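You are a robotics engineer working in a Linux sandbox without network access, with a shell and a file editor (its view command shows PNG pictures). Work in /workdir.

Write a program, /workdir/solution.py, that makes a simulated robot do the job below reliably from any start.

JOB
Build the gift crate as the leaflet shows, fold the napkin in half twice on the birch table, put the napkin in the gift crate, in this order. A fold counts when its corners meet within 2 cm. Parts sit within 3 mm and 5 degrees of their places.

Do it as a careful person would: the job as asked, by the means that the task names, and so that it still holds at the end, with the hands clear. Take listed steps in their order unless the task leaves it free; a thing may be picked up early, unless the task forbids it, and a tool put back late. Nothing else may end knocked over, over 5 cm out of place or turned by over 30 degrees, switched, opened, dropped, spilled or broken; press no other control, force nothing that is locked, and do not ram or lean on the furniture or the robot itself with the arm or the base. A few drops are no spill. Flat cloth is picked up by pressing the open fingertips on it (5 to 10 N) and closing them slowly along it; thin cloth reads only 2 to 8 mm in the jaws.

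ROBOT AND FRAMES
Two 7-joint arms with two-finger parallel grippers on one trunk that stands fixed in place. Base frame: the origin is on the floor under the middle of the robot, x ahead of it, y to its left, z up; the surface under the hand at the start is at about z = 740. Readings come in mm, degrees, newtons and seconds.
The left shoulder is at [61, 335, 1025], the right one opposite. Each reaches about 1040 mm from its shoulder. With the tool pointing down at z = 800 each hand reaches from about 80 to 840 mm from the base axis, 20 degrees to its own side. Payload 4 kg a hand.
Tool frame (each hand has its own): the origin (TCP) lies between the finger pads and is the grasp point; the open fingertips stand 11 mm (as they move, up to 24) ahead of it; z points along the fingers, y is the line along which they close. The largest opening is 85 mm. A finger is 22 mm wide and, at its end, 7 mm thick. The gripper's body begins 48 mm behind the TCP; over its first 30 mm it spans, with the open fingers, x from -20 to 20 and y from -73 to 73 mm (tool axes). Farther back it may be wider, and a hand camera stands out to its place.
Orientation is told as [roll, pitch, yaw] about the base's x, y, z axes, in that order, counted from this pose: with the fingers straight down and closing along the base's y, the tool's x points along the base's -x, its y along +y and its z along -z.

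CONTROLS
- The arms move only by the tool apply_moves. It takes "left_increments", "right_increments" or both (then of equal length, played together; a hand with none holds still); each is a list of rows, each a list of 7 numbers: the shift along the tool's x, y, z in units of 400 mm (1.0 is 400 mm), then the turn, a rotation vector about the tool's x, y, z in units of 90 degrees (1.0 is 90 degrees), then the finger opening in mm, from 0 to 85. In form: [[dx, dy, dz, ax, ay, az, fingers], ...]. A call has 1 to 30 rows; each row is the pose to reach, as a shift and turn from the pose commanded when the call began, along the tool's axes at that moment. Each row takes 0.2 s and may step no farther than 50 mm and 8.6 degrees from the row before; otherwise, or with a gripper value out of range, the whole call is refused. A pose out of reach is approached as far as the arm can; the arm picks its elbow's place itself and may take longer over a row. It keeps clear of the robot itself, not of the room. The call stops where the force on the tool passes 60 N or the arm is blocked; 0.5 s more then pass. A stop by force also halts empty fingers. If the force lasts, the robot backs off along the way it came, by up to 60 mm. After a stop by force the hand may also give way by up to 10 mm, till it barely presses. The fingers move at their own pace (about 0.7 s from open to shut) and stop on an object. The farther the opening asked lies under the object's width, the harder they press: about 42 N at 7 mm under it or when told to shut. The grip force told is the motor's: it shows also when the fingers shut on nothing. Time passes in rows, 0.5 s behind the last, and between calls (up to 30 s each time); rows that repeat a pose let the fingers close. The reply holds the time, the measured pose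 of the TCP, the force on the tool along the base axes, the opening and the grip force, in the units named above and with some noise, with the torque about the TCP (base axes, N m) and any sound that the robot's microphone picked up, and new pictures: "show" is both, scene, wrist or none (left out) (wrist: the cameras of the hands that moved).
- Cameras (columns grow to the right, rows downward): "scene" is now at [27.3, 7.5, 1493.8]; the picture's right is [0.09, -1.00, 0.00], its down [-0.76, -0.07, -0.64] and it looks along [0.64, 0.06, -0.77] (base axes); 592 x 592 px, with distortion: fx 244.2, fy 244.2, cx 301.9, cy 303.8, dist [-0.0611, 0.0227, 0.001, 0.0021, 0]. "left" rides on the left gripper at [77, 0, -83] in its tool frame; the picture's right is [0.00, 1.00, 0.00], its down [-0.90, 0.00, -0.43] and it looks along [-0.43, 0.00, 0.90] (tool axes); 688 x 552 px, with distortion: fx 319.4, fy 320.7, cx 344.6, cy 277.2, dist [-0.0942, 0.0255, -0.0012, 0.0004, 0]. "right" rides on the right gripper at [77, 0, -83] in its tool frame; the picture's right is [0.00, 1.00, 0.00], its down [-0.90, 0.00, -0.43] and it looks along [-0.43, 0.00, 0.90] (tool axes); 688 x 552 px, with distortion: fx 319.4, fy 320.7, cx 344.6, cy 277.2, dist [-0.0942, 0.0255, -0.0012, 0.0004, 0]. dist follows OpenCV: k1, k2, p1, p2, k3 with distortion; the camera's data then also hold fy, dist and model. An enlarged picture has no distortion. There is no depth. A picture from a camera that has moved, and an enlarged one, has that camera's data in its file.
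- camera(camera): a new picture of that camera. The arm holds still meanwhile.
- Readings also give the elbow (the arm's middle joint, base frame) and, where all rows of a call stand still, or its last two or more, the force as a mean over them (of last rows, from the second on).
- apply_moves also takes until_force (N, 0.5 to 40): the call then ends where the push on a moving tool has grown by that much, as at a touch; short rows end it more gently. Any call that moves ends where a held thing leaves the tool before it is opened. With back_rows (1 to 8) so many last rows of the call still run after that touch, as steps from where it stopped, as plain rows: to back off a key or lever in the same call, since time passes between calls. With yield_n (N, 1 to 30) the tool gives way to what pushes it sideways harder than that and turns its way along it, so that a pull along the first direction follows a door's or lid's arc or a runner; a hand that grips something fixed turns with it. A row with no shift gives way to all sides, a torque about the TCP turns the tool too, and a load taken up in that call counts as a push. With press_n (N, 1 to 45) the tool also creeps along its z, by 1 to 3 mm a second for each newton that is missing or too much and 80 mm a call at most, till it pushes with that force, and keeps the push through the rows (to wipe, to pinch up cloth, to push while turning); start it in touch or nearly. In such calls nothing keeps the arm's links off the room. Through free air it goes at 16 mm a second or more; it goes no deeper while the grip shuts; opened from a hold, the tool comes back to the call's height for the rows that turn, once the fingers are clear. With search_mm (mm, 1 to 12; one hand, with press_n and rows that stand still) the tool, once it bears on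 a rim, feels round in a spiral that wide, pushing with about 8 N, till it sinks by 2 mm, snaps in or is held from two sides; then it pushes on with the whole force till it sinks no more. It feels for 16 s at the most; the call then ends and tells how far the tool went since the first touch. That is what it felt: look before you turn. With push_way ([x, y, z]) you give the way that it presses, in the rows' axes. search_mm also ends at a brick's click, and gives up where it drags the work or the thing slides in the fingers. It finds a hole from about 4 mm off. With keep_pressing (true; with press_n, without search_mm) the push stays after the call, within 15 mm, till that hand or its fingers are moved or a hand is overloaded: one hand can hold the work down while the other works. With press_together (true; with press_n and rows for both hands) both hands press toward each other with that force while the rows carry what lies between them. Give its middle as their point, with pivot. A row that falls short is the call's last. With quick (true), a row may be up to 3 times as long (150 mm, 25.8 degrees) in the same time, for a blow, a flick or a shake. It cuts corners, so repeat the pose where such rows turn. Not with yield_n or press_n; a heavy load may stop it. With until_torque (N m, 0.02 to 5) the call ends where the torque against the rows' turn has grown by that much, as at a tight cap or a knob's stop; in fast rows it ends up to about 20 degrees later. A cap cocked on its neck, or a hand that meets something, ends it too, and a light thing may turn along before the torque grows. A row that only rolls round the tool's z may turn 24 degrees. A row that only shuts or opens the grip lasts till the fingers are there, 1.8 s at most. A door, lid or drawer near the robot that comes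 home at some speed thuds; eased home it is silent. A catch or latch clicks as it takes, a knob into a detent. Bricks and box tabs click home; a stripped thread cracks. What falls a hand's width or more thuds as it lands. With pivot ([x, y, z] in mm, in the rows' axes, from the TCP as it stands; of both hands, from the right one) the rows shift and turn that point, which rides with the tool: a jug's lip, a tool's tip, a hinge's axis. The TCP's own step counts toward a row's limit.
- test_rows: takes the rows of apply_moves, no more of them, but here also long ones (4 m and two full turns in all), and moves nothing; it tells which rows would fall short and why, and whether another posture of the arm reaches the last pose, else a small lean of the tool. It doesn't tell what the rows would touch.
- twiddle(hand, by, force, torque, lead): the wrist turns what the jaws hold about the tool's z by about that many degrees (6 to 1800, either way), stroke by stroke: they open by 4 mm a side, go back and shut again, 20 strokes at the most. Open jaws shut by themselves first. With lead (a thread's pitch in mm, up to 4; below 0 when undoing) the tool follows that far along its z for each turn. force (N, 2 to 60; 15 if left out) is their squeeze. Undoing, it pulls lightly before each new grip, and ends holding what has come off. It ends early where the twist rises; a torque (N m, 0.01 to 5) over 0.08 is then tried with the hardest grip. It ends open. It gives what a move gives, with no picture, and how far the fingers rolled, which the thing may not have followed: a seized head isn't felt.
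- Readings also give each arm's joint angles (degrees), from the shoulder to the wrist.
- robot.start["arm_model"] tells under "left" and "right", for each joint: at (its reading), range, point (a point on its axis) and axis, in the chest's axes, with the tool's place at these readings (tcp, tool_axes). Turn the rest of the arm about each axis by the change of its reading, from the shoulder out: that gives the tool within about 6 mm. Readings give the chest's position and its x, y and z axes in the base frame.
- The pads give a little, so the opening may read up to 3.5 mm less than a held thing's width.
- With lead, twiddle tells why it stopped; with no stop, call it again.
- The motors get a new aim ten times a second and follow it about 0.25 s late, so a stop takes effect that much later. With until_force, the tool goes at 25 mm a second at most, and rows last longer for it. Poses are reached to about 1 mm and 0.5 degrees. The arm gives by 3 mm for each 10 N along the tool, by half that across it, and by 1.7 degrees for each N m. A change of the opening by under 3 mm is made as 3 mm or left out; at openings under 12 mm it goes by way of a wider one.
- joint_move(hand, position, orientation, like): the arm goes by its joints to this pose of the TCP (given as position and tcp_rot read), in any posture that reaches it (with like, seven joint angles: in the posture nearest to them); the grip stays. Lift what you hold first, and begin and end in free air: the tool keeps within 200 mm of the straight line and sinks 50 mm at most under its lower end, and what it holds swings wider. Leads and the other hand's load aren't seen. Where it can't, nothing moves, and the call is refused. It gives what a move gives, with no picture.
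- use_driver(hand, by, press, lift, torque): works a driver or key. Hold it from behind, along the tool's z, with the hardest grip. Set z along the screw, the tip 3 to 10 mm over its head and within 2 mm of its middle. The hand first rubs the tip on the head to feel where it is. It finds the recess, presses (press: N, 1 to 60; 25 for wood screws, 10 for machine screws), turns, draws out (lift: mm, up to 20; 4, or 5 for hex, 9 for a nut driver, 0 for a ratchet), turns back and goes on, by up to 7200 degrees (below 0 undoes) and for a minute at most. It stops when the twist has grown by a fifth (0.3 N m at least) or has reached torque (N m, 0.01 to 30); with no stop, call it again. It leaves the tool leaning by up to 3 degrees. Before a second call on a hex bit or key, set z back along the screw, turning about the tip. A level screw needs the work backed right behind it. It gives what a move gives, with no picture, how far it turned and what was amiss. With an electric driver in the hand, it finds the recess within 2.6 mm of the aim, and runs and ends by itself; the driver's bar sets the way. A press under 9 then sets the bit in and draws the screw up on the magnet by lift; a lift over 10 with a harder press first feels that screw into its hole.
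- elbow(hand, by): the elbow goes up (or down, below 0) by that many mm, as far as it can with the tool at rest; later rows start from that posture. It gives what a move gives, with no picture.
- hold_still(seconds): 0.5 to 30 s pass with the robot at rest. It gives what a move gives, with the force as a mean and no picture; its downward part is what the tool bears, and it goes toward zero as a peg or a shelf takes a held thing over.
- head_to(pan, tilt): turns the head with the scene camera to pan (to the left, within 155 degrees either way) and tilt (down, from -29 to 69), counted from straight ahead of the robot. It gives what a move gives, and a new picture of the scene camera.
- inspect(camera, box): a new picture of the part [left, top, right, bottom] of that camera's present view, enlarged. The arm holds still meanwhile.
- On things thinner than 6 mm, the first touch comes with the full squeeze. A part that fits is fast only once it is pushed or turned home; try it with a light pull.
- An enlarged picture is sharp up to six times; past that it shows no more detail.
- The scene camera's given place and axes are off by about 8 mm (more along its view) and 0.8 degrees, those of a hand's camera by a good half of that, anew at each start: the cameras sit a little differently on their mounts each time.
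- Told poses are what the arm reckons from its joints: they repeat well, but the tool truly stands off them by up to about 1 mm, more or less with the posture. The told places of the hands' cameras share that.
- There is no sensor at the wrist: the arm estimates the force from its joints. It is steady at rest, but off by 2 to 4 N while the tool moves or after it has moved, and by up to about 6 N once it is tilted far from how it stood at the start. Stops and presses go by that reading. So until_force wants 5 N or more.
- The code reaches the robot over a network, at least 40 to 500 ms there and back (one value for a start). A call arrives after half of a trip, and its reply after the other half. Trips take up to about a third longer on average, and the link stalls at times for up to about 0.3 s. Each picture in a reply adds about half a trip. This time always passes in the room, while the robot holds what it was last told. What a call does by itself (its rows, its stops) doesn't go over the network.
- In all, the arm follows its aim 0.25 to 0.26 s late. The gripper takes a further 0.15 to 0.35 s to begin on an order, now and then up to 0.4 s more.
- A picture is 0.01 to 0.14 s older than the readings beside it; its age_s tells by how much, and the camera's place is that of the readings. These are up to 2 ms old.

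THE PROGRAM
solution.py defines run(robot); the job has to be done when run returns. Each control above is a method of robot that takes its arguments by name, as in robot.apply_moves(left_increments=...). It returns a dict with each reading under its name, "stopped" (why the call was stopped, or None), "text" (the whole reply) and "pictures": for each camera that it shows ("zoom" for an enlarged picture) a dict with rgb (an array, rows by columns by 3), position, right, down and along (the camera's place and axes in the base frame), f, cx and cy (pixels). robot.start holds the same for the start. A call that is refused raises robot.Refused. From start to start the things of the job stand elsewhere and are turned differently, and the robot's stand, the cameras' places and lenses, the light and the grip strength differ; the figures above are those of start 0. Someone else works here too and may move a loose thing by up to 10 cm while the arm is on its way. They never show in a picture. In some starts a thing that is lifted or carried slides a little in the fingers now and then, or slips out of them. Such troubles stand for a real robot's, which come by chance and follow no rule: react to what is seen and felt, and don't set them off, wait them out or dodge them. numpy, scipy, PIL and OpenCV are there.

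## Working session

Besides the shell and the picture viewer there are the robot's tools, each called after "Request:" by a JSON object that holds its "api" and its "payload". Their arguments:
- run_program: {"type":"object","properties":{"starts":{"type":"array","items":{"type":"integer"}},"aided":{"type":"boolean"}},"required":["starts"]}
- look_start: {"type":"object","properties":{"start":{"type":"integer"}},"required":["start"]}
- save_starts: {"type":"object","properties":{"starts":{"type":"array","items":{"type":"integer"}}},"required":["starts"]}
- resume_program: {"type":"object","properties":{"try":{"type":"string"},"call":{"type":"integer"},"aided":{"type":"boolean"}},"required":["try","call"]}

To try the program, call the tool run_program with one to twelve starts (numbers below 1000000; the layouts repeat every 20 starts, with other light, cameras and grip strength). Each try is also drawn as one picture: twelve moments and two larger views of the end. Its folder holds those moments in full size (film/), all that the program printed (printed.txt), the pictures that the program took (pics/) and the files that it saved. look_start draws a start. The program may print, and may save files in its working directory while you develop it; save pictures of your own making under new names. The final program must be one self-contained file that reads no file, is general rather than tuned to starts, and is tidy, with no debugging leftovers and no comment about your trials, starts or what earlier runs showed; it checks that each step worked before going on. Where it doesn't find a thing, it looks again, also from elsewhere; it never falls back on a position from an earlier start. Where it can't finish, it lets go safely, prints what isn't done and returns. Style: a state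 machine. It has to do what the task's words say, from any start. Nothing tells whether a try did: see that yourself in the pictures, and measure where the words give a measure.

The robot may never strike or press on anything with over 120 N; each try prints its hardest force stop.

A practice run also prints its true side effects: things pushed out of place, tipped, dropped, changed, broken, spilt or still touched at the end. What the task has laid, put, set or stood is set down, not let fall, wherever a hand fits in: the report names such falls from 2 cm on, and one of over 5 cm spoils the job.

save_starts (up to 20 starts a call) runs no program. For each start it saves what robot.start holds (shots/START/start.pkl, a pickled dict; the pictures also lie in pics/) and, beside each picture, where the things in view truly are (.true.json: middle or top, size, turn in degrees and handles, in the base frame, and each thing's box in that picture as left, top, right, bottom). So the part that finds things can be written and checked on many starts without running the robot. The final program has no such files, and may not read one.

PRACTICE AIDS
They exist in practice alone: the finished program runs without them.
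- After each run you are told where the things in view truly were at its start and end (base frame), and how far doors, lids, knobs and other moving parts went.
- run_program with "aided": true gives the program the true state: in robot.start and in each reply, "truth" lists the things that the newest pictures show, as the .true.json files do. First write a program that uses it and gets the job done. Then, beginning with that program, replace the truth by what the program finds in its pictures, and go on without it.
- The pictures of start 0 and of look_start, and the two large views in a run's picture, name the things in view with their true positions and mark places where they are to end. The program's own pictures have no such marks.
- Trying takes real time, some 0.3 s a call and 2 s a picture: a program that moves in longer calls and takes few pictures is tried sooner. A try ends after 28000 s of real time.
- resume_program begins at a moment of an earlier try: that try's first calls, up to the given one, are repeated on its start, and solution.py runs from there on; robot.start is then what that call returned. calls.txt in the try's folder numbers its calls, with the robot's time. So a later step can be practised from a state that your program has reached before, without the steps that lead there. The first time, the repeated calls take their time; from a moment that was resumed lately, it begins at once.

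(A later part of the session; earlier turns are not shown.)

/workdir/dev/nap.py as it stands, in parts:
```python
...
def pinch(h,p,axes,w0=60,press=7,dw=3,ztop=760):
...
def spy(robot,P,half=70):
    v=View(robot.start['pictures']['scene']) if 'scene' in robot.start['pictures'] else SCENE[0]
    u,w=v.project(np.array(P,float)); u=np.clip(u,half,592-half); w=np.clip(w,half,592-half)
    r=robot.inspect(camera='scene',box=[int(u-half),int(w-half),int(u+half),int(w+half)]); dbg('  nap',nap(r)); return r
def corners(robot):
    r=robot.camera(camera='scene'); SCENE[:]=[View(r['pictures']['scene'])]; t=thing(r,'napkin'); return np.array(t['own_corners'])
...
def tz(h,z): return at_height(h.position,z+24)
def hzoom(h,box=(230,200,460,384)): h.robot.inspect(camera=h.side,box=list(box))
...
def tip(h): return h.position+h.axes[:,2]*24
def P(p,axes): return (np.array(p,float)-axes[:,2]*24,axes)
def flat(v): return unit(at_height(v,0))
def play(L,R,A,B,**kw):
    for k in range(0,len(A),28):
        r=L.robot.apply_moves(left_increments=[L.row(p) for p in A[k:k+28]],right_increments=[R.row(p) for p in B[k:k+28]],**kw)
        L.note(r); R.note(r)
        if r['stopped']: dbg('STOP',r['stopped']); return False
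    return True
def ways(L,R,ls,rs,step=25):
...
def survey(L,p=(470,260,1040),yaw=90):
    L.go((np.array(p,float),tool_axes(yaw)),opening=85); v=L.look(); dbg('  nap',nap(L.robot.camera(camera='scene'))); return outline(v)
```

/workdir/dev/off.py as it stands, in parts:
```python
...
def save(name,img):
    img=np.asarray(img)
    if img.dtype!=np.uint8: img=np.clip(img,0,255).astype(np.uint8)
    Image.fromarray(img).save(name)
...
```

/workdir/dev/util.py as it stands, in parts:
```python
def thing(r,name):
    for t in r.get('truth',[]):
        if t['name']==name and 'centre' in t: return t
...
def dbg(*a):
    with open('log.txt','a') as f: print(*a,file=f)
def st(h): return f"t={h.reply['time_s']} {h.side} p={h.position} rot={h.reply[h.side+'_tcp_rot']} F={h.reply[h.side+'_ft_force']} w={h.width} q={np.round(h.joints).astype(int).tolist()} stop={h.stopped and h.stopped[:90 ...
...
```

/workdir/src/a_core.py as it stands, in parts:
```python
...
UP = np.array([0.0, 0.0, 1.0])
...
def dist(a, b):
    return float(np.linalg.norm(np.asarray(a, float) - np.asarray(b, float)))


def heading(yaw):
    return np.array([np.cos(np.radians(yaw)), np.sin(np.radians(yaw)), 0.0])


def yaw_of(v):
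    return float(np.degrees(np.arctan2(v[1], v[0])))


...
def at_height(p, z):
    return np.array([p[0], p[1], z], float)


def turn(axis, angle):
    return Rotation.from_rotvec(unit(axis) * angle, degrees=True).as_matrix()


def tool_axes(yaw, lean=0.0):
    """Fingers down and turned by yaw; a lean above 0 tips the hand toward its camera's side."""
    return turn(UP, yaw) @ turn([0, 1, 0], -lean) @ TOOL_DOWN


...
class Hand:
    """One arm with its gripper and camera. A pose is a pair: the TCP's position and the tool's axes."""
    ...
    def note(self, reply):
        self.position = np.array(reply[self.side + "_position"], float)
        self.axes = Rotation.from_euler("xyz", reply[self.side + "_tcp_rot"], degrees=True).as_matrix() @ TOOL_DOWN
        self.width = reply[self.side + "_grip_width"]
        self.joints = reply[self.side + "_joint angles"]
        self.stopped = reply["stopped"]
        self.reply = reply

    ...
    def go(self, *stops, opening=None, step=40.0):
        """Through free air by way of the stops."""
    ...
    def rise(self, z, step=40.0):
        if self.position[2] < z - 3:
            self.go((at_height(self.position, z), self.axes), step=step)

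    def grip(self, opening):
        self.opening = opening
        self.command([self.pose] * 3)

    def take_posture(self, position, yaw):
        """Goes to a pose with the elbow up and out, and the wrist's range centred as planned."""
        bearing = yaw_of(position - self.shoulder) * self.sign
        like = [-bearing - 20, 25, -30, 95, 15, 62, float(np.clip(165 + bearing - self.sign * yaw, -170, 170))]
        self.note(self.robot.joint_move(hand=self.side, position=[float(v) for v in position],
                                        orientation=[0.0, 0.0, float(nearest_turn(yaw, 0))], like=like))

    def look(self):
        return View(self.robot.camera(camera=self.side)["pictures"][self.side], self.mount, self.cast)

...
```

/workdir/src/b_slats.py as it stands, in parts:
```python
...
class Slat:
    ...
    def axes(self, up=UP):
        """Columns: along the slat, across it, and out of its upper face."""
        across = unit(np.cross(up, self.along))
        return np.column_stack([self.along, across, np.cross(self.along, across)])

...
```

```bash
cd /workdir; sh dev/see 18 6 3 500 '[mt]'
```

```text
  nap ([[578, 466, 741], [403, 252, 741], [638, 275, 741], [742, 421, 745]], 775.0, 0.63)
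[409.5 251.5 742. ] [0.8 0.6 0. ] [504. 448. 742.] [ 0.64 -0.77  0.  ]
pinch right touch tip z 741.8 end tip z 741.6 w 2.8 dt 5.7
t=57.4 right p=[440.6 274.1 774.5] rot=[0.0, 0.0, -143.4] F=[-1.5, -0.7, 0.7] w=2.8 q=[56, 75, -11, 26, 11, 80, -24] stop=None
pinch left touch tip z 742.1 end tip z 742.1 w 2.5 dt 13.5
t=77.3 left p=[528.6 418.4 774.7] rot=[0.1, 0.2, 130.0] F=[-1.2, 2.9, 0.1] w=2.5 q=[-12, 43, -1, 100, 1, 37, 60] stop=None 168.94992528569352
t=79.6 left p=[528.2 418.7 924.7] rot=[0.1, 0.2, 130.0] F=[-0.8, 1.4, 0.5] w=2.5 q=[-12, 29, -2, 91, 1, 60, 60] stop=None
t=79.6 right p=[439.6 273.2 899.8] rot=[-0.1, 0.2, -143.5] F=[-0.4, -1.8, -1.0] w=2.8 q=[58, 75, -10, 1, 10, 103, -21] stop=None
[[535. 430. 856.]
 [419. 263. 898.]
 [563. 290. 741.]
 [611. 461. 753.]]
  nap ([[535, 429, 856], [419, 263, 897], [563, 290, 741], [611, 461, 753]], 923.0, 0.32)
t=87.3 left p=[319.5 379.6 784.6] rot=[-0.1, 1.1, 89.4] F=[1.0, -40.0, 1.1] w=2.5 q=[-19, 28, -9, 139, 12, 14, 90] stop=None
t=87.3 right p=[319.7 150.9 787.1] rot=[0.4, 26.6, -89.4] F=[-2.3, 39.7, 0.2] w=2.8 q=[36, 45, -25, 109, 6, 7, 33] stop=None
  nap ([[345, 339, 741], [308, 149, 765], [511, 179, 742], [458, 359, 741]], 780.0, 0.46)
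STOP stopped in row 2 (right hand): the arm was blocked; the commanded pose is now the measured one
  nap ([[365, 361, 741], [288, 177, 752], [515, 177, 742], [456, 362, 741]], 777.0, 0.53)
46 98.5 s camera
```

View /workdir/v/a.png

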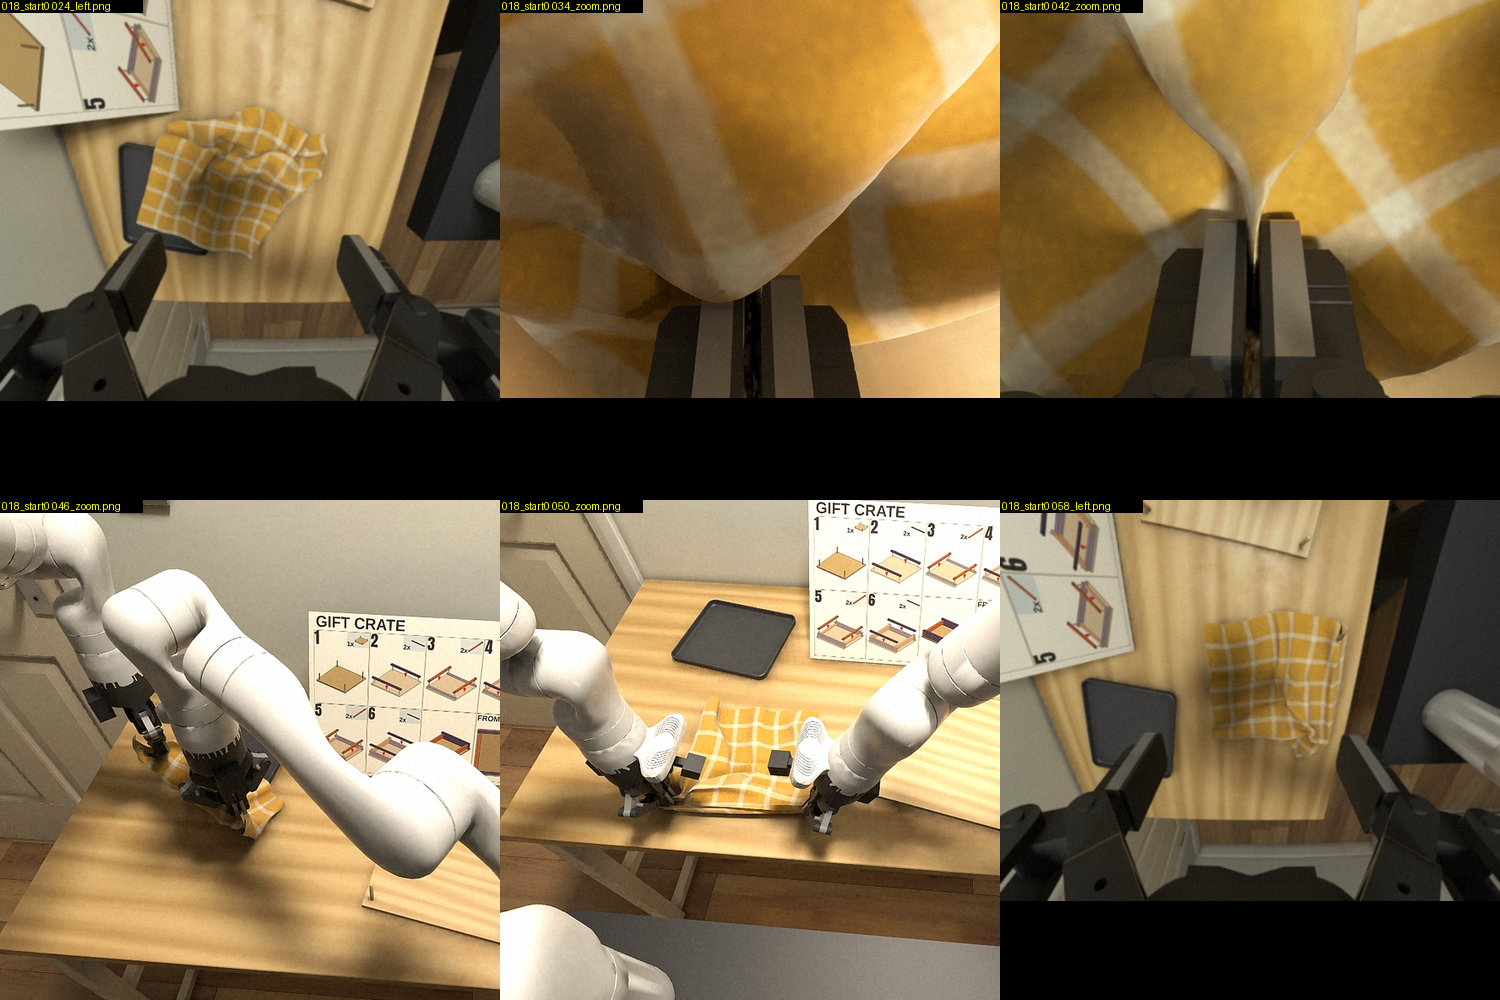

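```bash
cd /workdir; grep -n . runs/018_start0/calls.txt | sed -n 17,36p | tr '\n' ';'; cat >> dev/nap.py <<'EOF'
def hang_lay(L,R,al,ar,xf=560,yc=270,xn=300,w=44,taut=None):
    robot=L.robot; d=dist(tip(L),tip(R)); d=min(d,taut or d)
    def at(x,z,d): return [P([x,yc+d/2,z],al)],[P([x,yc-d/2,z],ar)]
    ways(L,R,[P([*tip(L)[:2],800],L.axes)],[P([*tip(R)[:2],800],R.axes)])
    ways(L,R,*at(450,950,d)); ways(L,R,*at(480,1075,d))
    if taut: d=taut; ways(L,R,*at(480,1075,d))
    else:
        while d<300:
            A=[at(480,1075,d+3*k)[0][0] for k in range(1,16)]; B=[at(480,1075,d+3*k)[1][0] for k in range(1,16)]
            ok=play(L,R,A,B,until_force=6); d=dist(tip(L),tip(R)); dbg('stretch',d,L.reply['left_ft_force'],L.reply['right_ft_force'],L.width,R.width)
            if not ok: break
        d-=6
    ways(L,R,*at(xf,1075,d)); dbg(st(L));dbg(st(R)); corners(robot); spy(robot,[540,270,900],120)
    ways(L,R,*at(xf,1040,d),15); ways(L,R,*at(xn+10,770,d),15);ways(L,R,*at(xn,750,d),15)
    dbg(st(L));dbg(st(R)); spy(robot,[420,270,760],120)
    L.opening=R.opening=w; play(L,R,[L.pose]*3,[R.pose]*3)
    ways(L,R,*at(xn+20,900,d),20)
EOF
cat > dev/e10.py <<'EOF'
def run(robot):
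    L=Hand(robot,'left'); R=Hand(robot,'right'); L.opening=R.opening=0
    hang_lay(L,R,tool_axes(90),tool_axes(-90,-22))
    R.go((np.array([400,-100,1000.]),tool_axes(-90)))
    survey(L,(440,230,1040))
EOF
sh dev/mk e10
```

```text
17:17 42.6 s apply_moves;18:18 42.7 s camera;19:19 42.8 s camera;20:20 44.9 s apply_moves;21:21 47.9 s apply_moves;22:22 49.0 s apply_moves;23:23 50.9 s apply_moves;24:24 56.6 s apply_moves;25:25 57.4 s apply_moves;26:26 57.4 s inspect;27:27 59.8 s apply_moves;28:28 61.0 s apply_moves;29:29 63.0 s apply_moves;30:30 76.5 s apply_moves;31:31 77.3 s apply_moves;32:32 77.4 s inspect;33:33 77.5 s camera;34:34 79.6 s apply_moves;35:35 79.6 s camera;36:36 79.7 s inspect;
```

Request:
{"api": "resume_program", "payload": {"try": "018_start0", "call": 31, "aided": true}}

```text
start 0: the program ran to its end; ended at 103 s after 17 calls; force stops 0; side effects: none; picture: runs/019_start0/film.png
truly, at the start (base frame, mm): gift crate middle [453.0, -53.0, 770.0], turned -102.0 degrees; purple slat middle [298.0, -368.0, 752.0], turned -90.0 degrees; purple slat middle [334.0, -370.0, 752.0], turned -90.0 degrees; orange slat middle [511.0, -368.0, 752.0], turned -90.0 degrees; orange slat middle [547.0, -370.0, 752.0], turned -90.0 degrees; purple slat middle [369.0, -372.0, 752.0], turned -90.0 degrees; purple slat middle [405.0, -368.0, 752.0], turned -90.0 degrees; orange slat middle [582.0, -372.0, 752.0], turned -90.0 degrees; orange slat middle [780.0, -375.0, 744.0], turned -71.0 degrees; purple slat middle [440.0, -370.0, 752.0], turned -90.0 degrees; purple slat middle [476.0, -372.0, 752.0], turned -90.0 degrees; napkin middle [671.0, 378.0, 759.0], its own corners [[612.0, 483.0, 745.0], [576.0, 305.0, 756.0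], [726.0, 270.0, 745.0], [768.0, 447.0, 745.0]], 30% lying open; birch table top [548.0, 50.0, 740.0], turned -90.0 degrees; gift crate top [453.0, -53.0, 751.0], turned -102.0 degrees; crate leaflet middle [725.0, 7.0, 873.0], turned -91.0 degrees; slat board middle [458.0, -370.0, 744.0], turned -90.0 degrees
truly, at the end (base frame, mm): gift crate middle [453.0, -53.0, 770.0], turned -102.0 degrees; purple slat middle [298.0, -368.0, 752.0], turned -90.0 degrees; purple slat middle [334.0, -370.0, 752.0], turned -90.0 degrees; orange slat middle [511.0, -368.0, 752.0], turned -90.0 degrees; orange slat middle [547.0, -370.0, 752.0], turned -90.0 degrees; purple slat middle [369.0, -372.0, 752.0], turned -90.0 degrees; purple slat middle [405.0, -368.0, 752.0], turned -90.0 degrees; orange slat middle [582.0, -372.0, 752.0], turned -90.0 degrees; orange slat middle [780.0, -375.0, 744.0], turned -71.0 degrees; purple slat middle [440.0, -370.0, 752.0], turned -90.0 degrees; purple slat middle [476.0, -372.0, 752.0], turned -90.0 degrees; napkin middle [363.0, 289.0, 749.0], its own corners [[342.0, 372.0, 741.0], [261.0, 156.0, 756.0], [478.0, 244.0, 741.0], [438.0, 289.0, 741.0]], 50% lying open; birch table top [548.0, 50.0, 740.0], turned -90.0 degrees; gift crate top [453.0, -53.0, 751.0], turned -102.0 degrees; slat board middle [458.0, -370.0, 744.0], turned -90.0 degrees; crate leaflet middle [725.0, 7.0, 873.0], turned -91.0 degrees
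```

```bash
cd /workdir; sh dev/see 19 3 3 600 '[mt]'
```

```text
STOP stopped in row 9 (right hand): the force on the tool changed by as much as was asked; the commanded pose now lies on the row's line, as far along as the tool got
stretch 185.70112015349483 [-0.1, -2.0, 2.0] [-0.1, 2.8, 0.8] 2.5 2.8
t=86.4 left p=[ 560.2  360.6 1098.5] rot=[-0.1, -0.2, 90.2] F=[-0.4, -0.4, -0.8] w=2.5 q=[-11, 27, -14, 62, 6, 91, 89] stop=None
t=86.4 right p=[ 560.6  170.  1097. ] rot=[0.1, 21.5, -89.8] F=[-1.6, 0.0, 0.4] w=2.8 q=[34, 55, -31, 16, 11, 96, 44] stop=None
  nap ([[570, 366, 1027], [548, 157, 1083], [563, 212, 852], [553, 294, 898]], 1094.0, 0.13)
t=94.4 left p=[299.6 359.6 775.3] rot=[0.2, -0.1, 89.8] F=[0.7, 0.3, 1.5] w=2.5 q=[-11, 28, -5, 144, 16, 8, 81] stop=None
t=94.4 right p=[299.4 171.6 771.8] rot=[0.0, 22.4, -90.1] F=[0.3, -1.1, 1.2] w=2.8 q=[44, 46, -21, 105, 14, 12, 20] stop=None
  nap ([[344, 352, 741], [287, 159, 756], [478, 244, 741], [439, 289, 741]], 782.0, 0.43)
  nap ([[342, 372, 741], [261, 156, 756], [478, 244, 741], [438, 289, 741]], 780.0, 0.5)
48 102.7 s camera
```

View /workdir/v/a.png

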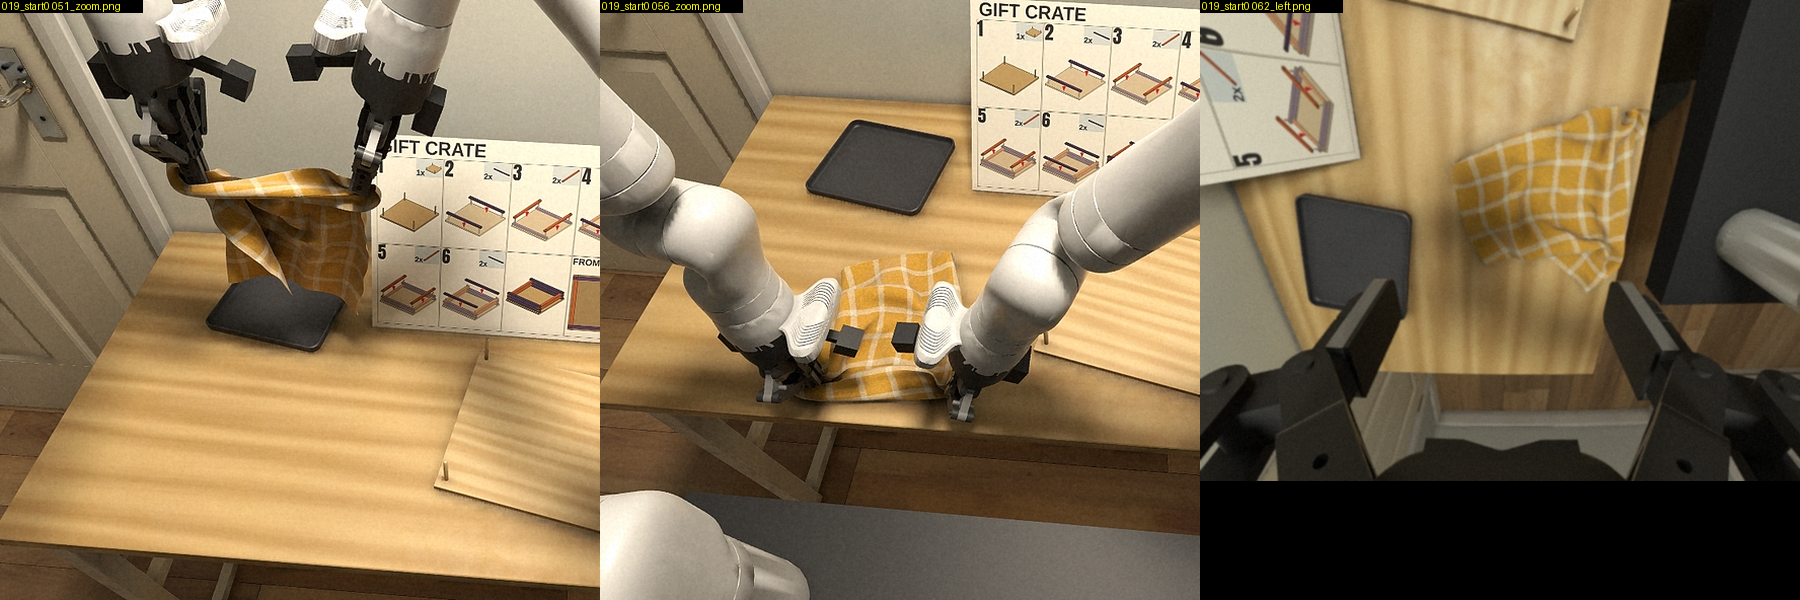

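```bash
cd /workdir; cat >> dev/nap.py <<'EOF'
def snatch(h,p,axes,w0,z):
    t=axes[:,2]*24
    h.go((at_height(p,850)-t,axes),opening=w0); h.go((at_height(p,z)-t,axes),step=12)
    h.note(h.robot.apply_moves(**{h.side+'_increments':[[0,0,0,0,0,0,float(w)] for w in list(np.arange(w0-8,11,-8))+[0,0,0]]})); h.opening=0
    dbg('snatch',h.width)
EOF
cat > dev/e11.py <<'EOF'
def run(robot):
    L=Hand(robot,'left'); R=Hand(robot,'right')
    C=np.array(thing(robot.start,'napkin')['own_corners']); c=C.mean(0); a=yaw_of(C[2]-C[1]+C[3]-C[0])
    ex,ey=heading(a),heading(a+90)
    R.rise(1060); R.take_posture(np.array([400,-100,1000.]),-90)
    L.rise(1060); L.take_posture(np.array([450,380,1060.]),90)
    ax=tool_axes(a+180)
    snatch(L,C[0]+ex*12-ey*6,ax,56,760)
    L.go((tz(L,790),ax),step=15); hzoom(L,(170,140,520,420)); dbg(corners(robot)[0],tip(L))
    g=C[0]-ex*85+ey*25
    L.go(P(at_height(g,790),ax),P(at_height(g,745),ax),step=15); dbg(corners(robot)[0],tip(L))
    L.grip(60); L.go((tz(L,900),ax)); L.look(); C=corners(robot); dbg(C)
    pinch(L,C[1]+ex*24+ey*38,ax,60,ztop=762)
    L.go((tz(L,796),ax),step=15)
    goal=np.array([400,220,796.])
    L.go(P(goal,ax),step=15); L.go((tz(L,744),ax),step=15)
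    L.grip(60); L.go((tz(L,900),ax)); 
    survey(L,(520,260,1040))
EOF
sh dev/mk e11
```

```text
(no output)
```

Request:
{"api": "run_program", "payload": {"starts": [0], "aided": true}}

```text
start 0: the program ran to its end; ended at 59 s after 28 calls; force stops 0; side effects: none; picture: runs/020_start0/film.png
truly, at the start (base frame, mm): gift crate middle [453.0, -53.0, 770.0], turned -102.0 degrees; purple slat middle [298.0, -368.0, 752.0], turned -90.0 degrees; purple slat middle [334.0, -370.0, 752.0], turned -90.0 degrees; orange slat middle [511.0, -368.0, 752.0], turned -90.0 degrees; orange slat middle [547.0, -370.0, 752.0], turned -90.0 degrees; purple slat middle [369.0, -372.0, 752.0], turned -90.0 degrees; purple slat middle [405.0, -368.0, 752.0], turned -90.0 degrees; orange slat middle [582.0, -372.0, 752.0], turned -90.0 degrees; orange slat middle [780.0, -375.0, 744.0], turned -71.0 degrees; purple slat middle [440.0, -370.0, 752.0], turned -90.0 degrees; purple slat middle [476.0, -372.0, 752.0], turned -90.0 degrees; napkin middle [671.0, 378.0, 759.0], its own corners [[612.0, 483.0, 745.0], [576.0, 305.0, 756.0], [726.0, 270.0, 745.0], [768.0, 447.0, 745.0]], 30% lying open; birch table top [548.0, 50.0, 740.0], turned -90.0 degrees; gift crate top [453.0, -53.0, 751.0], turned -102.0 degrees; crate leaflet middle [725.0, 7.0, 873.0], turned -91.0 degrees; slat board middle [458.0, -370.0, 744.0], turned -90.0 degrees
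truly, at the end (base frame, mm): gift crate middle [453.0, -53.0, 770.0], turned -102.0 degrees; purple slat middle [298.0, -368.0, 752.0], turned -90.0 degrees; purple slat middle [334.0, -370.0, 752.0], turned -90.0 degrees; orange slat middle [511.0, -368.0, 752.0], turned -90.0 degrees; orange slat middle [547.0, -370.0, 752.0], turned -90.0 degrees; purple slat middle [369.0, -372.0, 752.0], turned -90.0 degrees; purple slat middle [405.0, -368.0, 752.0], turned -90.0 degrees; orange slat middle [582.0, -372.0, 752.0], turned -90.0 degrees; orange slat middle [780.0, -375.0, 744.0], turned -71.0 degrees; purple slat middle [440.0, -370.0, 752.0], turned -90.0 degrees; purple slat middle [476.0, -372.0, 752.0], turned -90.0 degrees; napkin middle [518.0, 312.0, 748.0], its own corners [[400.0, 484.0, 750.0], [355.0, 196.0, 741.0], [633.0, 259.0, 741.0], [699.0, 414.0, 745.0]], 75% lying open; birch table top [548.0, 50.0, 740.0], turned -90.0 degrees; gift crate top [453.0, -53.0, 751.0], turned -102.0 degrees; napkin tray middle [671.0, 376.0, 748.0], turned -101.0 degrees; slat board middle [458.0, -370.0, 744.0], turned -90.0 degrees
```

```bash
cd /workdir; sh dev/see 20 3 3 600 '[mt]'
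```

```text
snatch 2.0
[610. 486. 775.] [622.83 474.44 791.  ]
[523. 543. 741.] [535.17 526.25 745.5 ]
[[527. 542. 741.]
 [570. 303. 757.]
 [735. 272. 745.]
 [768. 447. 745.]]
pinch left touch tip z 746.1 end tip z 745.5 w 2.0 dt 7.2
  nap ([[400, 484, 750], [355, 196, 741], [633, 259, 741], [699, 414, 745]], 769.0, 0.75)
28 59.2 s camera
```

View /workdir/v/a.png

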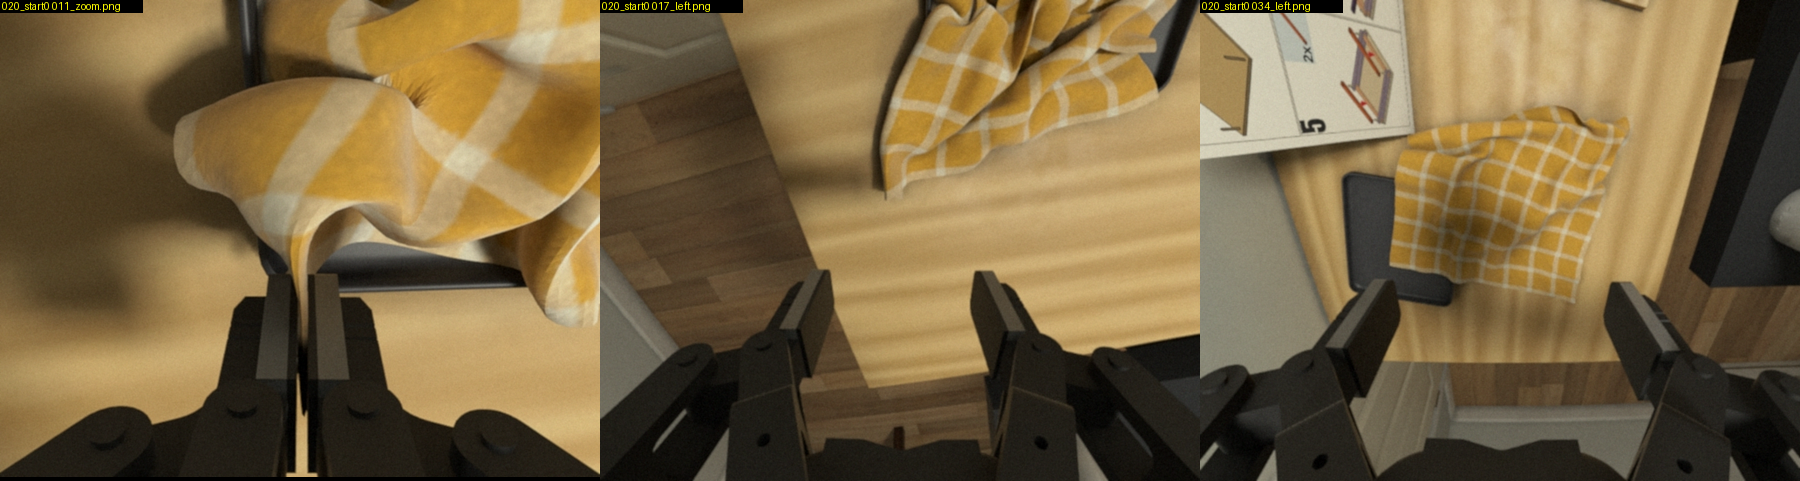

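```bash
cd /workdir; tail -5 runs/020_start0/calls.txt; cat > dev/e12.py <<'EOF'
MODE='a'; W=40; LEAN=0
def run(robot):
    L=Hand(robot,'left'); R=Hand(robot,'right')
    C=corners(robot); e=flat(C[0]-C[1]); n=np.cross(e,UP); a=yaw_of(n)
    side,edge={'a':(W/2+6,14),'b':(14,W/2+6),'d':(26,26)}[MODE]
    yl,yr={'a':(180,-180),'b':(90,-90),'d':(135,-135)}[MODE]
    L.go((np.array([430,500,950.]),tool_axes(yl+a)))
    pinch(R,C[1]+e*side+n*edge,tool_axes(yr+a),W,dw=2,ztop=745); R.go((tz(R,750),R.axes),step=15)
    C=corners(robot)
    pinch(L,C[0]-e*side+n*edge,tool_axes(yl+a),W,dw=2,ztop=745); L.go((tz(L,750),L.axes),step=15)
    hzoom(L,(170,140,520,420)); hzoom(R,(170,140,520,420)); dbg(corners(robot),tip(L),tip(R))
    xf,yc=560,270; d=dist(tip(L),tip(R))-30
    def at(x,z,d,tilt=0,out=0): 
        return [P([x,yc+d/2,z],turn([0,1,0],tilt)@tool_axes(yl))],[P([x,yc-d/2,z],turn([0,1,0],tilt)@turn([1,0,0],out)@tool_axes(yr))]
    ways(L,R,*at(420,900,d,0,10)); ways(L,R,*at(480,1060,d,0,22))
    play(L,R,*[[at(480,1060,d+2.5*k,0,22)[i][0] for k in range(1,25)] for i in (0,1)],until_force=6); d=dist(tip(L),tip(R))-4; dbg('taut',d)
    ways(L,R,*at(xf,1060,d,0,22)); dbg(corners(robot)); spy(robot,[540,270,900],120)
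    ways(L,R,*at(xf,1030,d,0,22),15); ways(L,R,*at(320,790,d,5),15); ways(L,R,*at(285,760,d,10),15)
    dbg(st(L));dbg(st(R)); C=corners(robot); dbg(C); spy(robot,[420,270,760],120)
EOF
sh dev/mk e12
```

```text
24 55.0 s apply_moves
25 56.5 s apply_moves
26 59.0 s apply_moves
27 59.1 s camera
28 59.2 s camera
```

Request:
{"api": "resume_program", "payload": {"try": "020_start0", "call": 26, "aided": true}}

```text
start 0: the program ran to its end; ended at 121 s after 27 calls; force stops 0; side effects: gift napkin is still touched; picture: runs/021_start0/film.png
truly, at the start (base frame, mm): gift crate middle [453.0, -53.0, 770.0], turned -102.0 degrees; purple slat middle [298.0, -368.0, 752.0], turned -90.0 degrees; purple slat middle [334.0, -370.0, 752.0], turned -90.0 degrees; orange slat middle [511.0, -368.0, 752.0], turned -90.0 degrees; orange slat middle [547.0, -370.0, 752.0], turned -90.0 degrees; purple slat middle [369.0, -372.0, 752.0], turned -90.0 degrees; purple slat middle [405.0, -368.0, 752.0], turned -90.0 degrees; orange slat middle [582.0, -372.0, 752.0], turned -90.0 degrees; orange slat middle [780.0, -375.0, 744.0], turned -71.0 degrees; purple slat middle [440.0, -370.0, 752.0], turned -90.0 degrees; purple slat middle [476.0, -372.0, 752.0], turned -90.0 degrees; napkin middle [671.0, 378.0, 759.0], its own corners [[612.0, 483.0, 745.0], [576.0, 305.0, 756.0], [726.0, 270.0, 745.0], [768.0, 447.0, 745.0]], 30% lying open; birch table top [548.0, 50.0, 740.0], turned -90.0 degrees; gift crate top [453.0, -53.0, 751.0], turned -102.0 degrees; crate leaflet middle [725.0, 7.0, 873.0], turned -91.0 degrees; slat board middle [458.0, -370.0, 744.0], turned -90.0 degrees
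truly, at the end (base frame, mm): gift crate middle [453.0, -53.0, 770.0], turned -102.0 degrees; purple slat middle [298.0, -368.0, 752.0], turned -90.0 degrees; purple slat middle [334.0, -370.0, 752.0], turned -90.0 degrees; orange slat middle [511.0, -368.0, 752.0], turned -90.0 degrees; orange slat middle [547.0, -370.0, 752.0], turned -90.0 degrees; purple slat middle [369.0, -372.0, 752.0], turned -90.0 degrees; purple slat middle [405.0, -368.0, 752.0], turned -90.0 degrees; orange slat middle [582.0, -372.0, 752.0], turned -90.0 degrees; orange slat middle [780.0, -375.0, 744.0], turned -71.0 degrees; purple slat middle [440.0, -370.0, 752.0], turned -90.0 degrees; purple slat middle [476.0, -372.0, 752.0], turned -90.0 degrees; napkin middle [420.0, 257.0, 747.0], its own corners [[268.0, 399.0, 755.0], [267.0, 146.0, 759.0], [533.0, 116.0, 741.0], [584.0, 401.0, 741.0]], 89% lying open; birch table top [548.0, 50.0, 740.0], turned -90.0 degrees; gift crate top [453.0, -53.0, 751.0], turned -102.0 degrees; napkin tray middle [671.0, 376.0, 748.0], turned -101.0 degrees
```

```bash
cd /workdir; sh dev/see 21 4 4 450 
```

```text
pinch right touch tip z 741.5 end tip z 741.3 w 2.0 dt 9.8
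pinch left touch tip z 741.6 end tip z 741.2 w 2.5 dt 19.5
[[398. 473. 744.]
 [355. 215. 741.]
 [633. 260. 741.]
 [699. 414. 745.]] [411.56 459.26 747.8 ] [373.11 219.34 744.3 ]
STOP stopped in row 18 (right hand): the force on the tool changed by as much as was asked; the commanded pose now lies on the row's line, as far along as the tool got
taut 240.47011683020466
[[ 544.  402. 1054.]
 [ 542.  147. 1051.]
 [ 585.  105.  809.]
 [ 605.  406.  788.]]
  nap ([[544, 402, 1055], [542, 147, 1052], [575, 111, 810], [592, 405, 787]], 1076.0, 0.2)
t=120.9 left p=[289.8 390.1 783.8] rot=[0.2, -9.9, -179.8] F=[-0.8, 1.1, 2.0] w=2.5 q=[-6, 29, 9, 136, -5, 25, 18] stop=None
t=120.9 right p=[290.  149.6 784.4] rot=[0.4, -9.9, 179.9] F=[-0.2, -1.2, 0.1] w=2.0 q=[55, 50, -7, 81, -3, 54, -58] stop=None
[[268. 399. 755.]
 [267. 146. 759.]
 [533. 116. 741.]
 [584. 401. 741.]]
  nap ([[268, 399, 755], [267, 146, 759], [533, 116, 741], [584, 401, 741]], 780.0, 0.89)
53 121.0 s inspect
```

View /workdir/v/a.png

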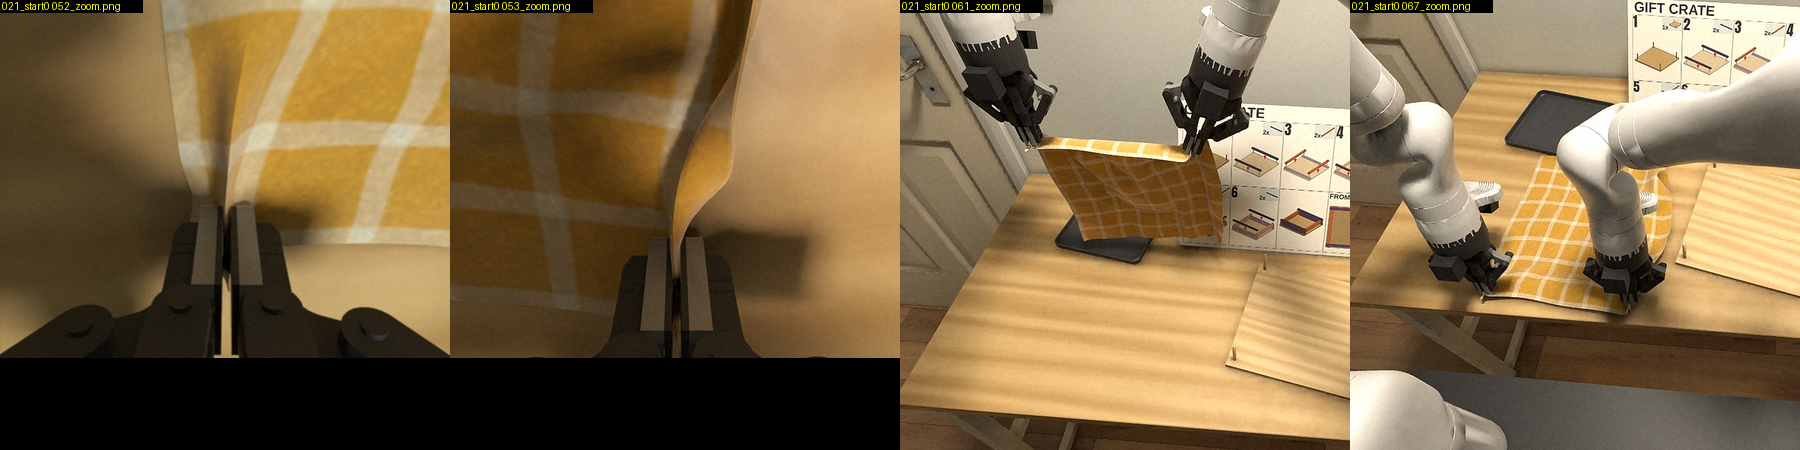

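```bash
cd /workdir; sed -n 44,53p runs/021_start0/calls.txt | tr '\n' ';'; ls runs/021_start0/film | tr '\n' ' '; python3 -c "
from PIL import Image
a=Image.open('runs/021_start0/pics/061_zoom.png').crop((150,150,480,370)).resize((990,660),Image.LANCZOS)
b=Image.open('runs/020_start0/pics/034_left.png').crop((180,90,520,360)).resize((831,660),Image.LANCZOS)
w=Image.new('RGB',(1821,660)); w.paste(a,(0,0)); w.paste(b,(990,0)); w.save('v/a.png')"
```

```text
44 107.9 s apply_moves;45 112.1 s apply_moves;46 113.5 s apply_moves;47 113.5 s camera;48 113.6 s inspect;49 114.6 s apply_moves;50 119.8 s apply_moves;51 120.9 s apply_moves;52 121.0 s camera;53 121.0 s inspect;00_0s.png 01_12s.png 02_23s.png 03_36s.png 04_52s.png 05_59s.png 06_65s.png 07_79s.png 08_104s.png 09_114s.png 10_120s.png 11_121s.png 
```

View /workdir/v/a.png

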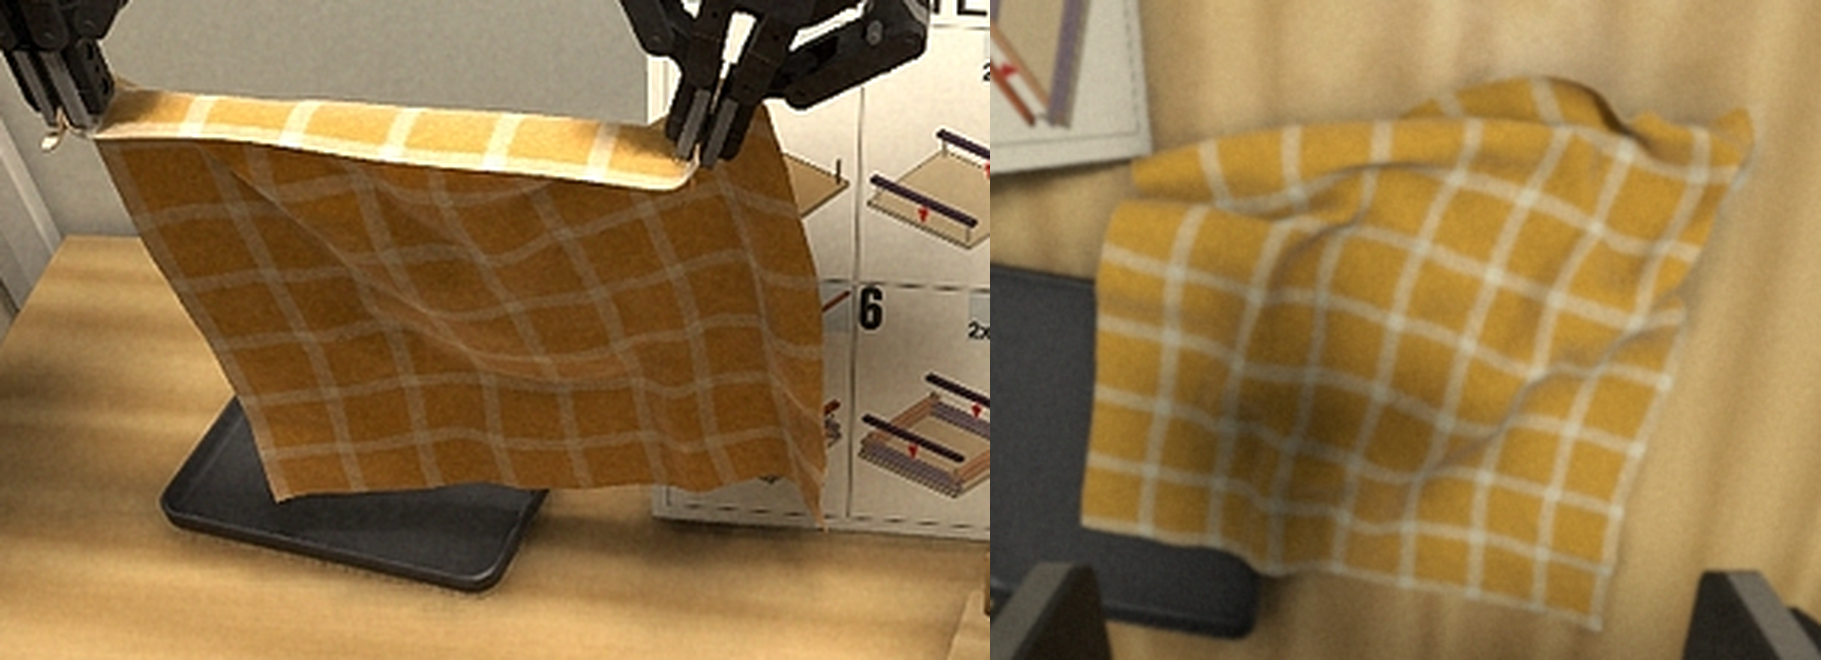

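```bash
cd /workdir; cat > dev/e12.py <<'EOF'
MODE='b'; W=40; LEAN=0
def run(robot):
    L=Hand(robot,'left'); R=Hand(robot,'right')
    C=corners(robot); e=flat(C[0]-C[1]); n=np.cross(e,UP); a=yaw_of(n)
    side,edge={'a':(W/2+6,14),'b':(14,W/2+6),'d':(26,26)}[MODE]
    yl,yr={'a':(180,-180),'b':(90,-90),'d':(135,-135)}[MODE]
    L.go((np.array([430,500,950.]),tool_axes(yl+a)))
    pinch(R,C[1]+e*side+n*edge,tool_axes(yr+a),W,dw=2,ztop=745); R.go((tz(R,750),R.axes),step=15)
    C=corners(robot)
    pinch(L,C[0]-e*side+n*edge,tool_axes(yl+a),W,dw=2,ztop=745); L.go((tz(L,750),L.axes),step=15)
    hzoom(L,(170,140,520,420)); hzoom(R,(170,140,520,420)); dbg(corners(robot),tip(L),tip(R))
    xf,yc=560,270; d=dist(tip(L),tip(R))-20
    def at(x,z,d,tilt=0,out=0): 
        return [P([x,yc+d/2,z],turn([0,1,0],tilt)@tool_axes(yl))],[P([x,yc-d/2,z],turn([0,1,0],tilt)@turn([1,0,0],out)@tool_axes(yr))]
    ways(L,R,*at(420,900,d,0,10)); ways(L,R,*at(480,1050,d,0,15))
    play(L,R,*[[at(480,1050,d+2.5*k,0,15)[i][0] for k in range(1,25)] for i in (0,1)],until_force=6); d=dist(tip(L),tip(R))-4; dbg('taut',d)
    ways(L,R,*at(xf+20,1040,d,0,20)); robot.hold_still(seconds=1); dbg(corners(robot)); spy(robot,[540,270,900],120)
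    ways(L,R,*at(xf-40,995,d,0,15),15); ways(L,R,*at(340,790,d,0),15); ways(L,R,*at(305,760,d,0),15)
    dbg(st(L));dbg(st(R)); C=corners(robot); dbg(C); spy(robot,[420,270,760],120)
    xf=(C[2,0]+C[3,0])/2; yc=(C[2,1]+C[3,1])/2; xe=xf-46
    ways(L,R,*at(xf-200,850,d,0),15); ways(L,R,*at(xf-130,850,d,0),15);  ways(L,R,*at(xe,756,d,0),15)
    dbg(corners(robot)); spy(robot,[480,270,760],90)
    L.opening=R.opening=60; play(L,R,[L.pose]*3,[R.pose]*3); dbg(corners(robot))
    ways(L,R,*at(xe,900,d,0),15); dbg(corners(robot))
    R.go((np.array([400,-100,1000.]),tool_axes(-90)))
    survey(L,(480,230,1000))
EOF
sh dev/mk e12
```

```text
(no output)
```

Request:
{"api": "resume_program", "payload": {"try": "020_start0", "call": 26, "aided": true}}

```text
start 0: the program ran to its end; ended at 131 s after 41 calls; force stops 0; side effects: none; picture: runs/022_start0/film.png
truly, at the start (base frame, mm): gift crate middle [453.0, -53.0, 770.0], turned -102.0 degrees; purple slat middle [298.0, -368.0, 752.0], turned -90.0 degrees; purple slat middle [334.0, -370.0, 752.0], turned -90.0 degrees; orange slat middle [511.0, -368.0, 752.0], turned -90.0 degrees; orange slat middle [547.0, -370.0, 752.0], turned -90.0 degrees; purple slat middle [369.0, -372.0, 752.0], turned -90.0 degrees; purple slat middle [405.0, -368.0, 752.0], turned -90.0 degrees; orange slat middle [582.0, -372.0, 752.0], turned -90.0 degrees; orange slat middle [780.0, -375.0, 744.0], turned -71.0 degrees; purple slat middle [440.0, -370.0, 752.0], turned -90.0 degrees; purple slat middle [476.0, -372.0, 752.0], turned -90.0 degrees; napkin middle [671.0, 378.0, 759.0], its own corners [[612.0, 483.0, 745.0], [576.0, 305.0, 756.0], [726.0, 270.0, 745.0], [768.0, 447.0, 745.0]],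 30% lying open; birch table top [548.0, 50.0, 740.0], turned -90.0 degrees; gift crate top [453.0, -53.0, 751.0], turned -102.0 degrees; crate leaflet middle [725.0, 7.0, 873.0], turned -91.0 degrees; slat board middle [458.0, -370.0, 744.0], turned -90.0 degrees
truly, at the end (base frame, mm): gift crate middle [453.0, -53.0, 770.0], turned -102.0 degrees; purple slat middle [298.0, -368.0, 752.0], turned -90.0 degrees; purple slat middle [334.0, -370.0, 752.0], turned -90.0 degrees; orange slat middle [511.0, -368.0, 752.0], turned -90.0 degrees; orange slat middle [547.0, -370.0, 752.0], turned -90.0 degrees; purple slat middle [369.0, -372.0, 752.0], turned -90.0 degrees; purple slat middle [405.0, -368.0, 752.0], turned -90.0 degrees; orange slat middle [582.0, -372.0, 752.0], turned -90.0 degrees; orange slat middle [780.0, -375.0, 744.0], turned -71.0 degrees; purple slat middle [440.0, -370.0, 752.0], turned -90.0 degrees; purple slat middle [476.0, -372.0, 752.0], turned -90.0 degrees; napkin middle [474.0, 268.0, 745.0], its own corners [[503.0, 435.0, 745.0], [475.0, 124.0, 748.0], [516.0, 129.0, 745.0], [568.0, 416.0, 741.0]], 51% lying open; birch table top [548.0, 50.0, 740.0], turned -90.0 degrees; gift crate top [453.0, -53.0, 751.0], turned -102.0 degrees; napkin tray middle [671.0, 376.0, 748.0], turned -101.0 degrees; crate leaflet middle [725.0, 7.0, 873.0], turned -91.0 degrees
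```

```bash
cd /workdir; sh dev/see 22 6 3 550 '[mt]'
```

```text
pinch right touch tip z 741.5 end tip z 741.6 w 2.5 dt 10.4
pinch left touch tip z 741.6 end tip z 741.5 w 2.0 dt 12.2
[[417. 488. 742.]
 [363. 208. 743.]
 [629. 258. 741.]
 [694. 418. 745.]] [423.93 467.35 747.5 ] [382.48 205.79 745.4 ]
STOP stopped in row 24 (left hand): the force on the tool changed by as much as was asked; the commanded pose now lies on the row's line, as far along as the tool got
taut 290.0230442663568
[[ 576.  431. 1030.]
 [ 569.  121. 1023.]
 [ 562.  121.  773.]
 [ 568.  413.  764.]]
  nap ([[576, 431, 1030], [569, 121, 1023], [563, 120, 773], [570, 413, 764]], 1055.0, 0.08)
t=115.3 left p=[304.6 414.5 784.2] rot=[-0.3, 0.1, 90.0] F=[1.0, 2.1, 2.6] w=2.0 q=[-23, 27, -5, 141, 9, 12, 100] stop=None
t=115.3 right p=[305.  124.4 783.7] rot=[-0.2, -0.2, -89.9] F=[0.5, -2.7, 0.2] w=2.5 q=[49, 48, -20, 90, 21, 46, 12] stop=None
[[301. 429. 750.]
 [293. 117. 746.]
 [519. 137. 741.]
 [565. 415. 741.]]
  nap ([[301, 429, 750], [293, 117, 746], [519, 137, 741], [565, 415, 741]], 778.0, 0.79)
[[492. 435. 746.]
 [479. 125. 749.]
 [515. 129. 745.]
 [567. 416. 741.]]
  nap ([[492, 435, 746], [479, 125, 749], [515, 129, 745], [567, 416, 741]], 769.0, 0.51)
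[[503. 435. 745.]
 [475. 124. 748.]
 [516. 129. 745.]
 [568. 416. 741.]]
[[503. 435. 745.]
 [475. 124. 748.]
 [516. 129. 745.]
 [568. 416. 741.]]
  nap ([[503, 435, 745], [475, 124, 748], [516, 129, 745], [568, 416, 741]], 770.0, 0.51)
67 131.1 s camera
```

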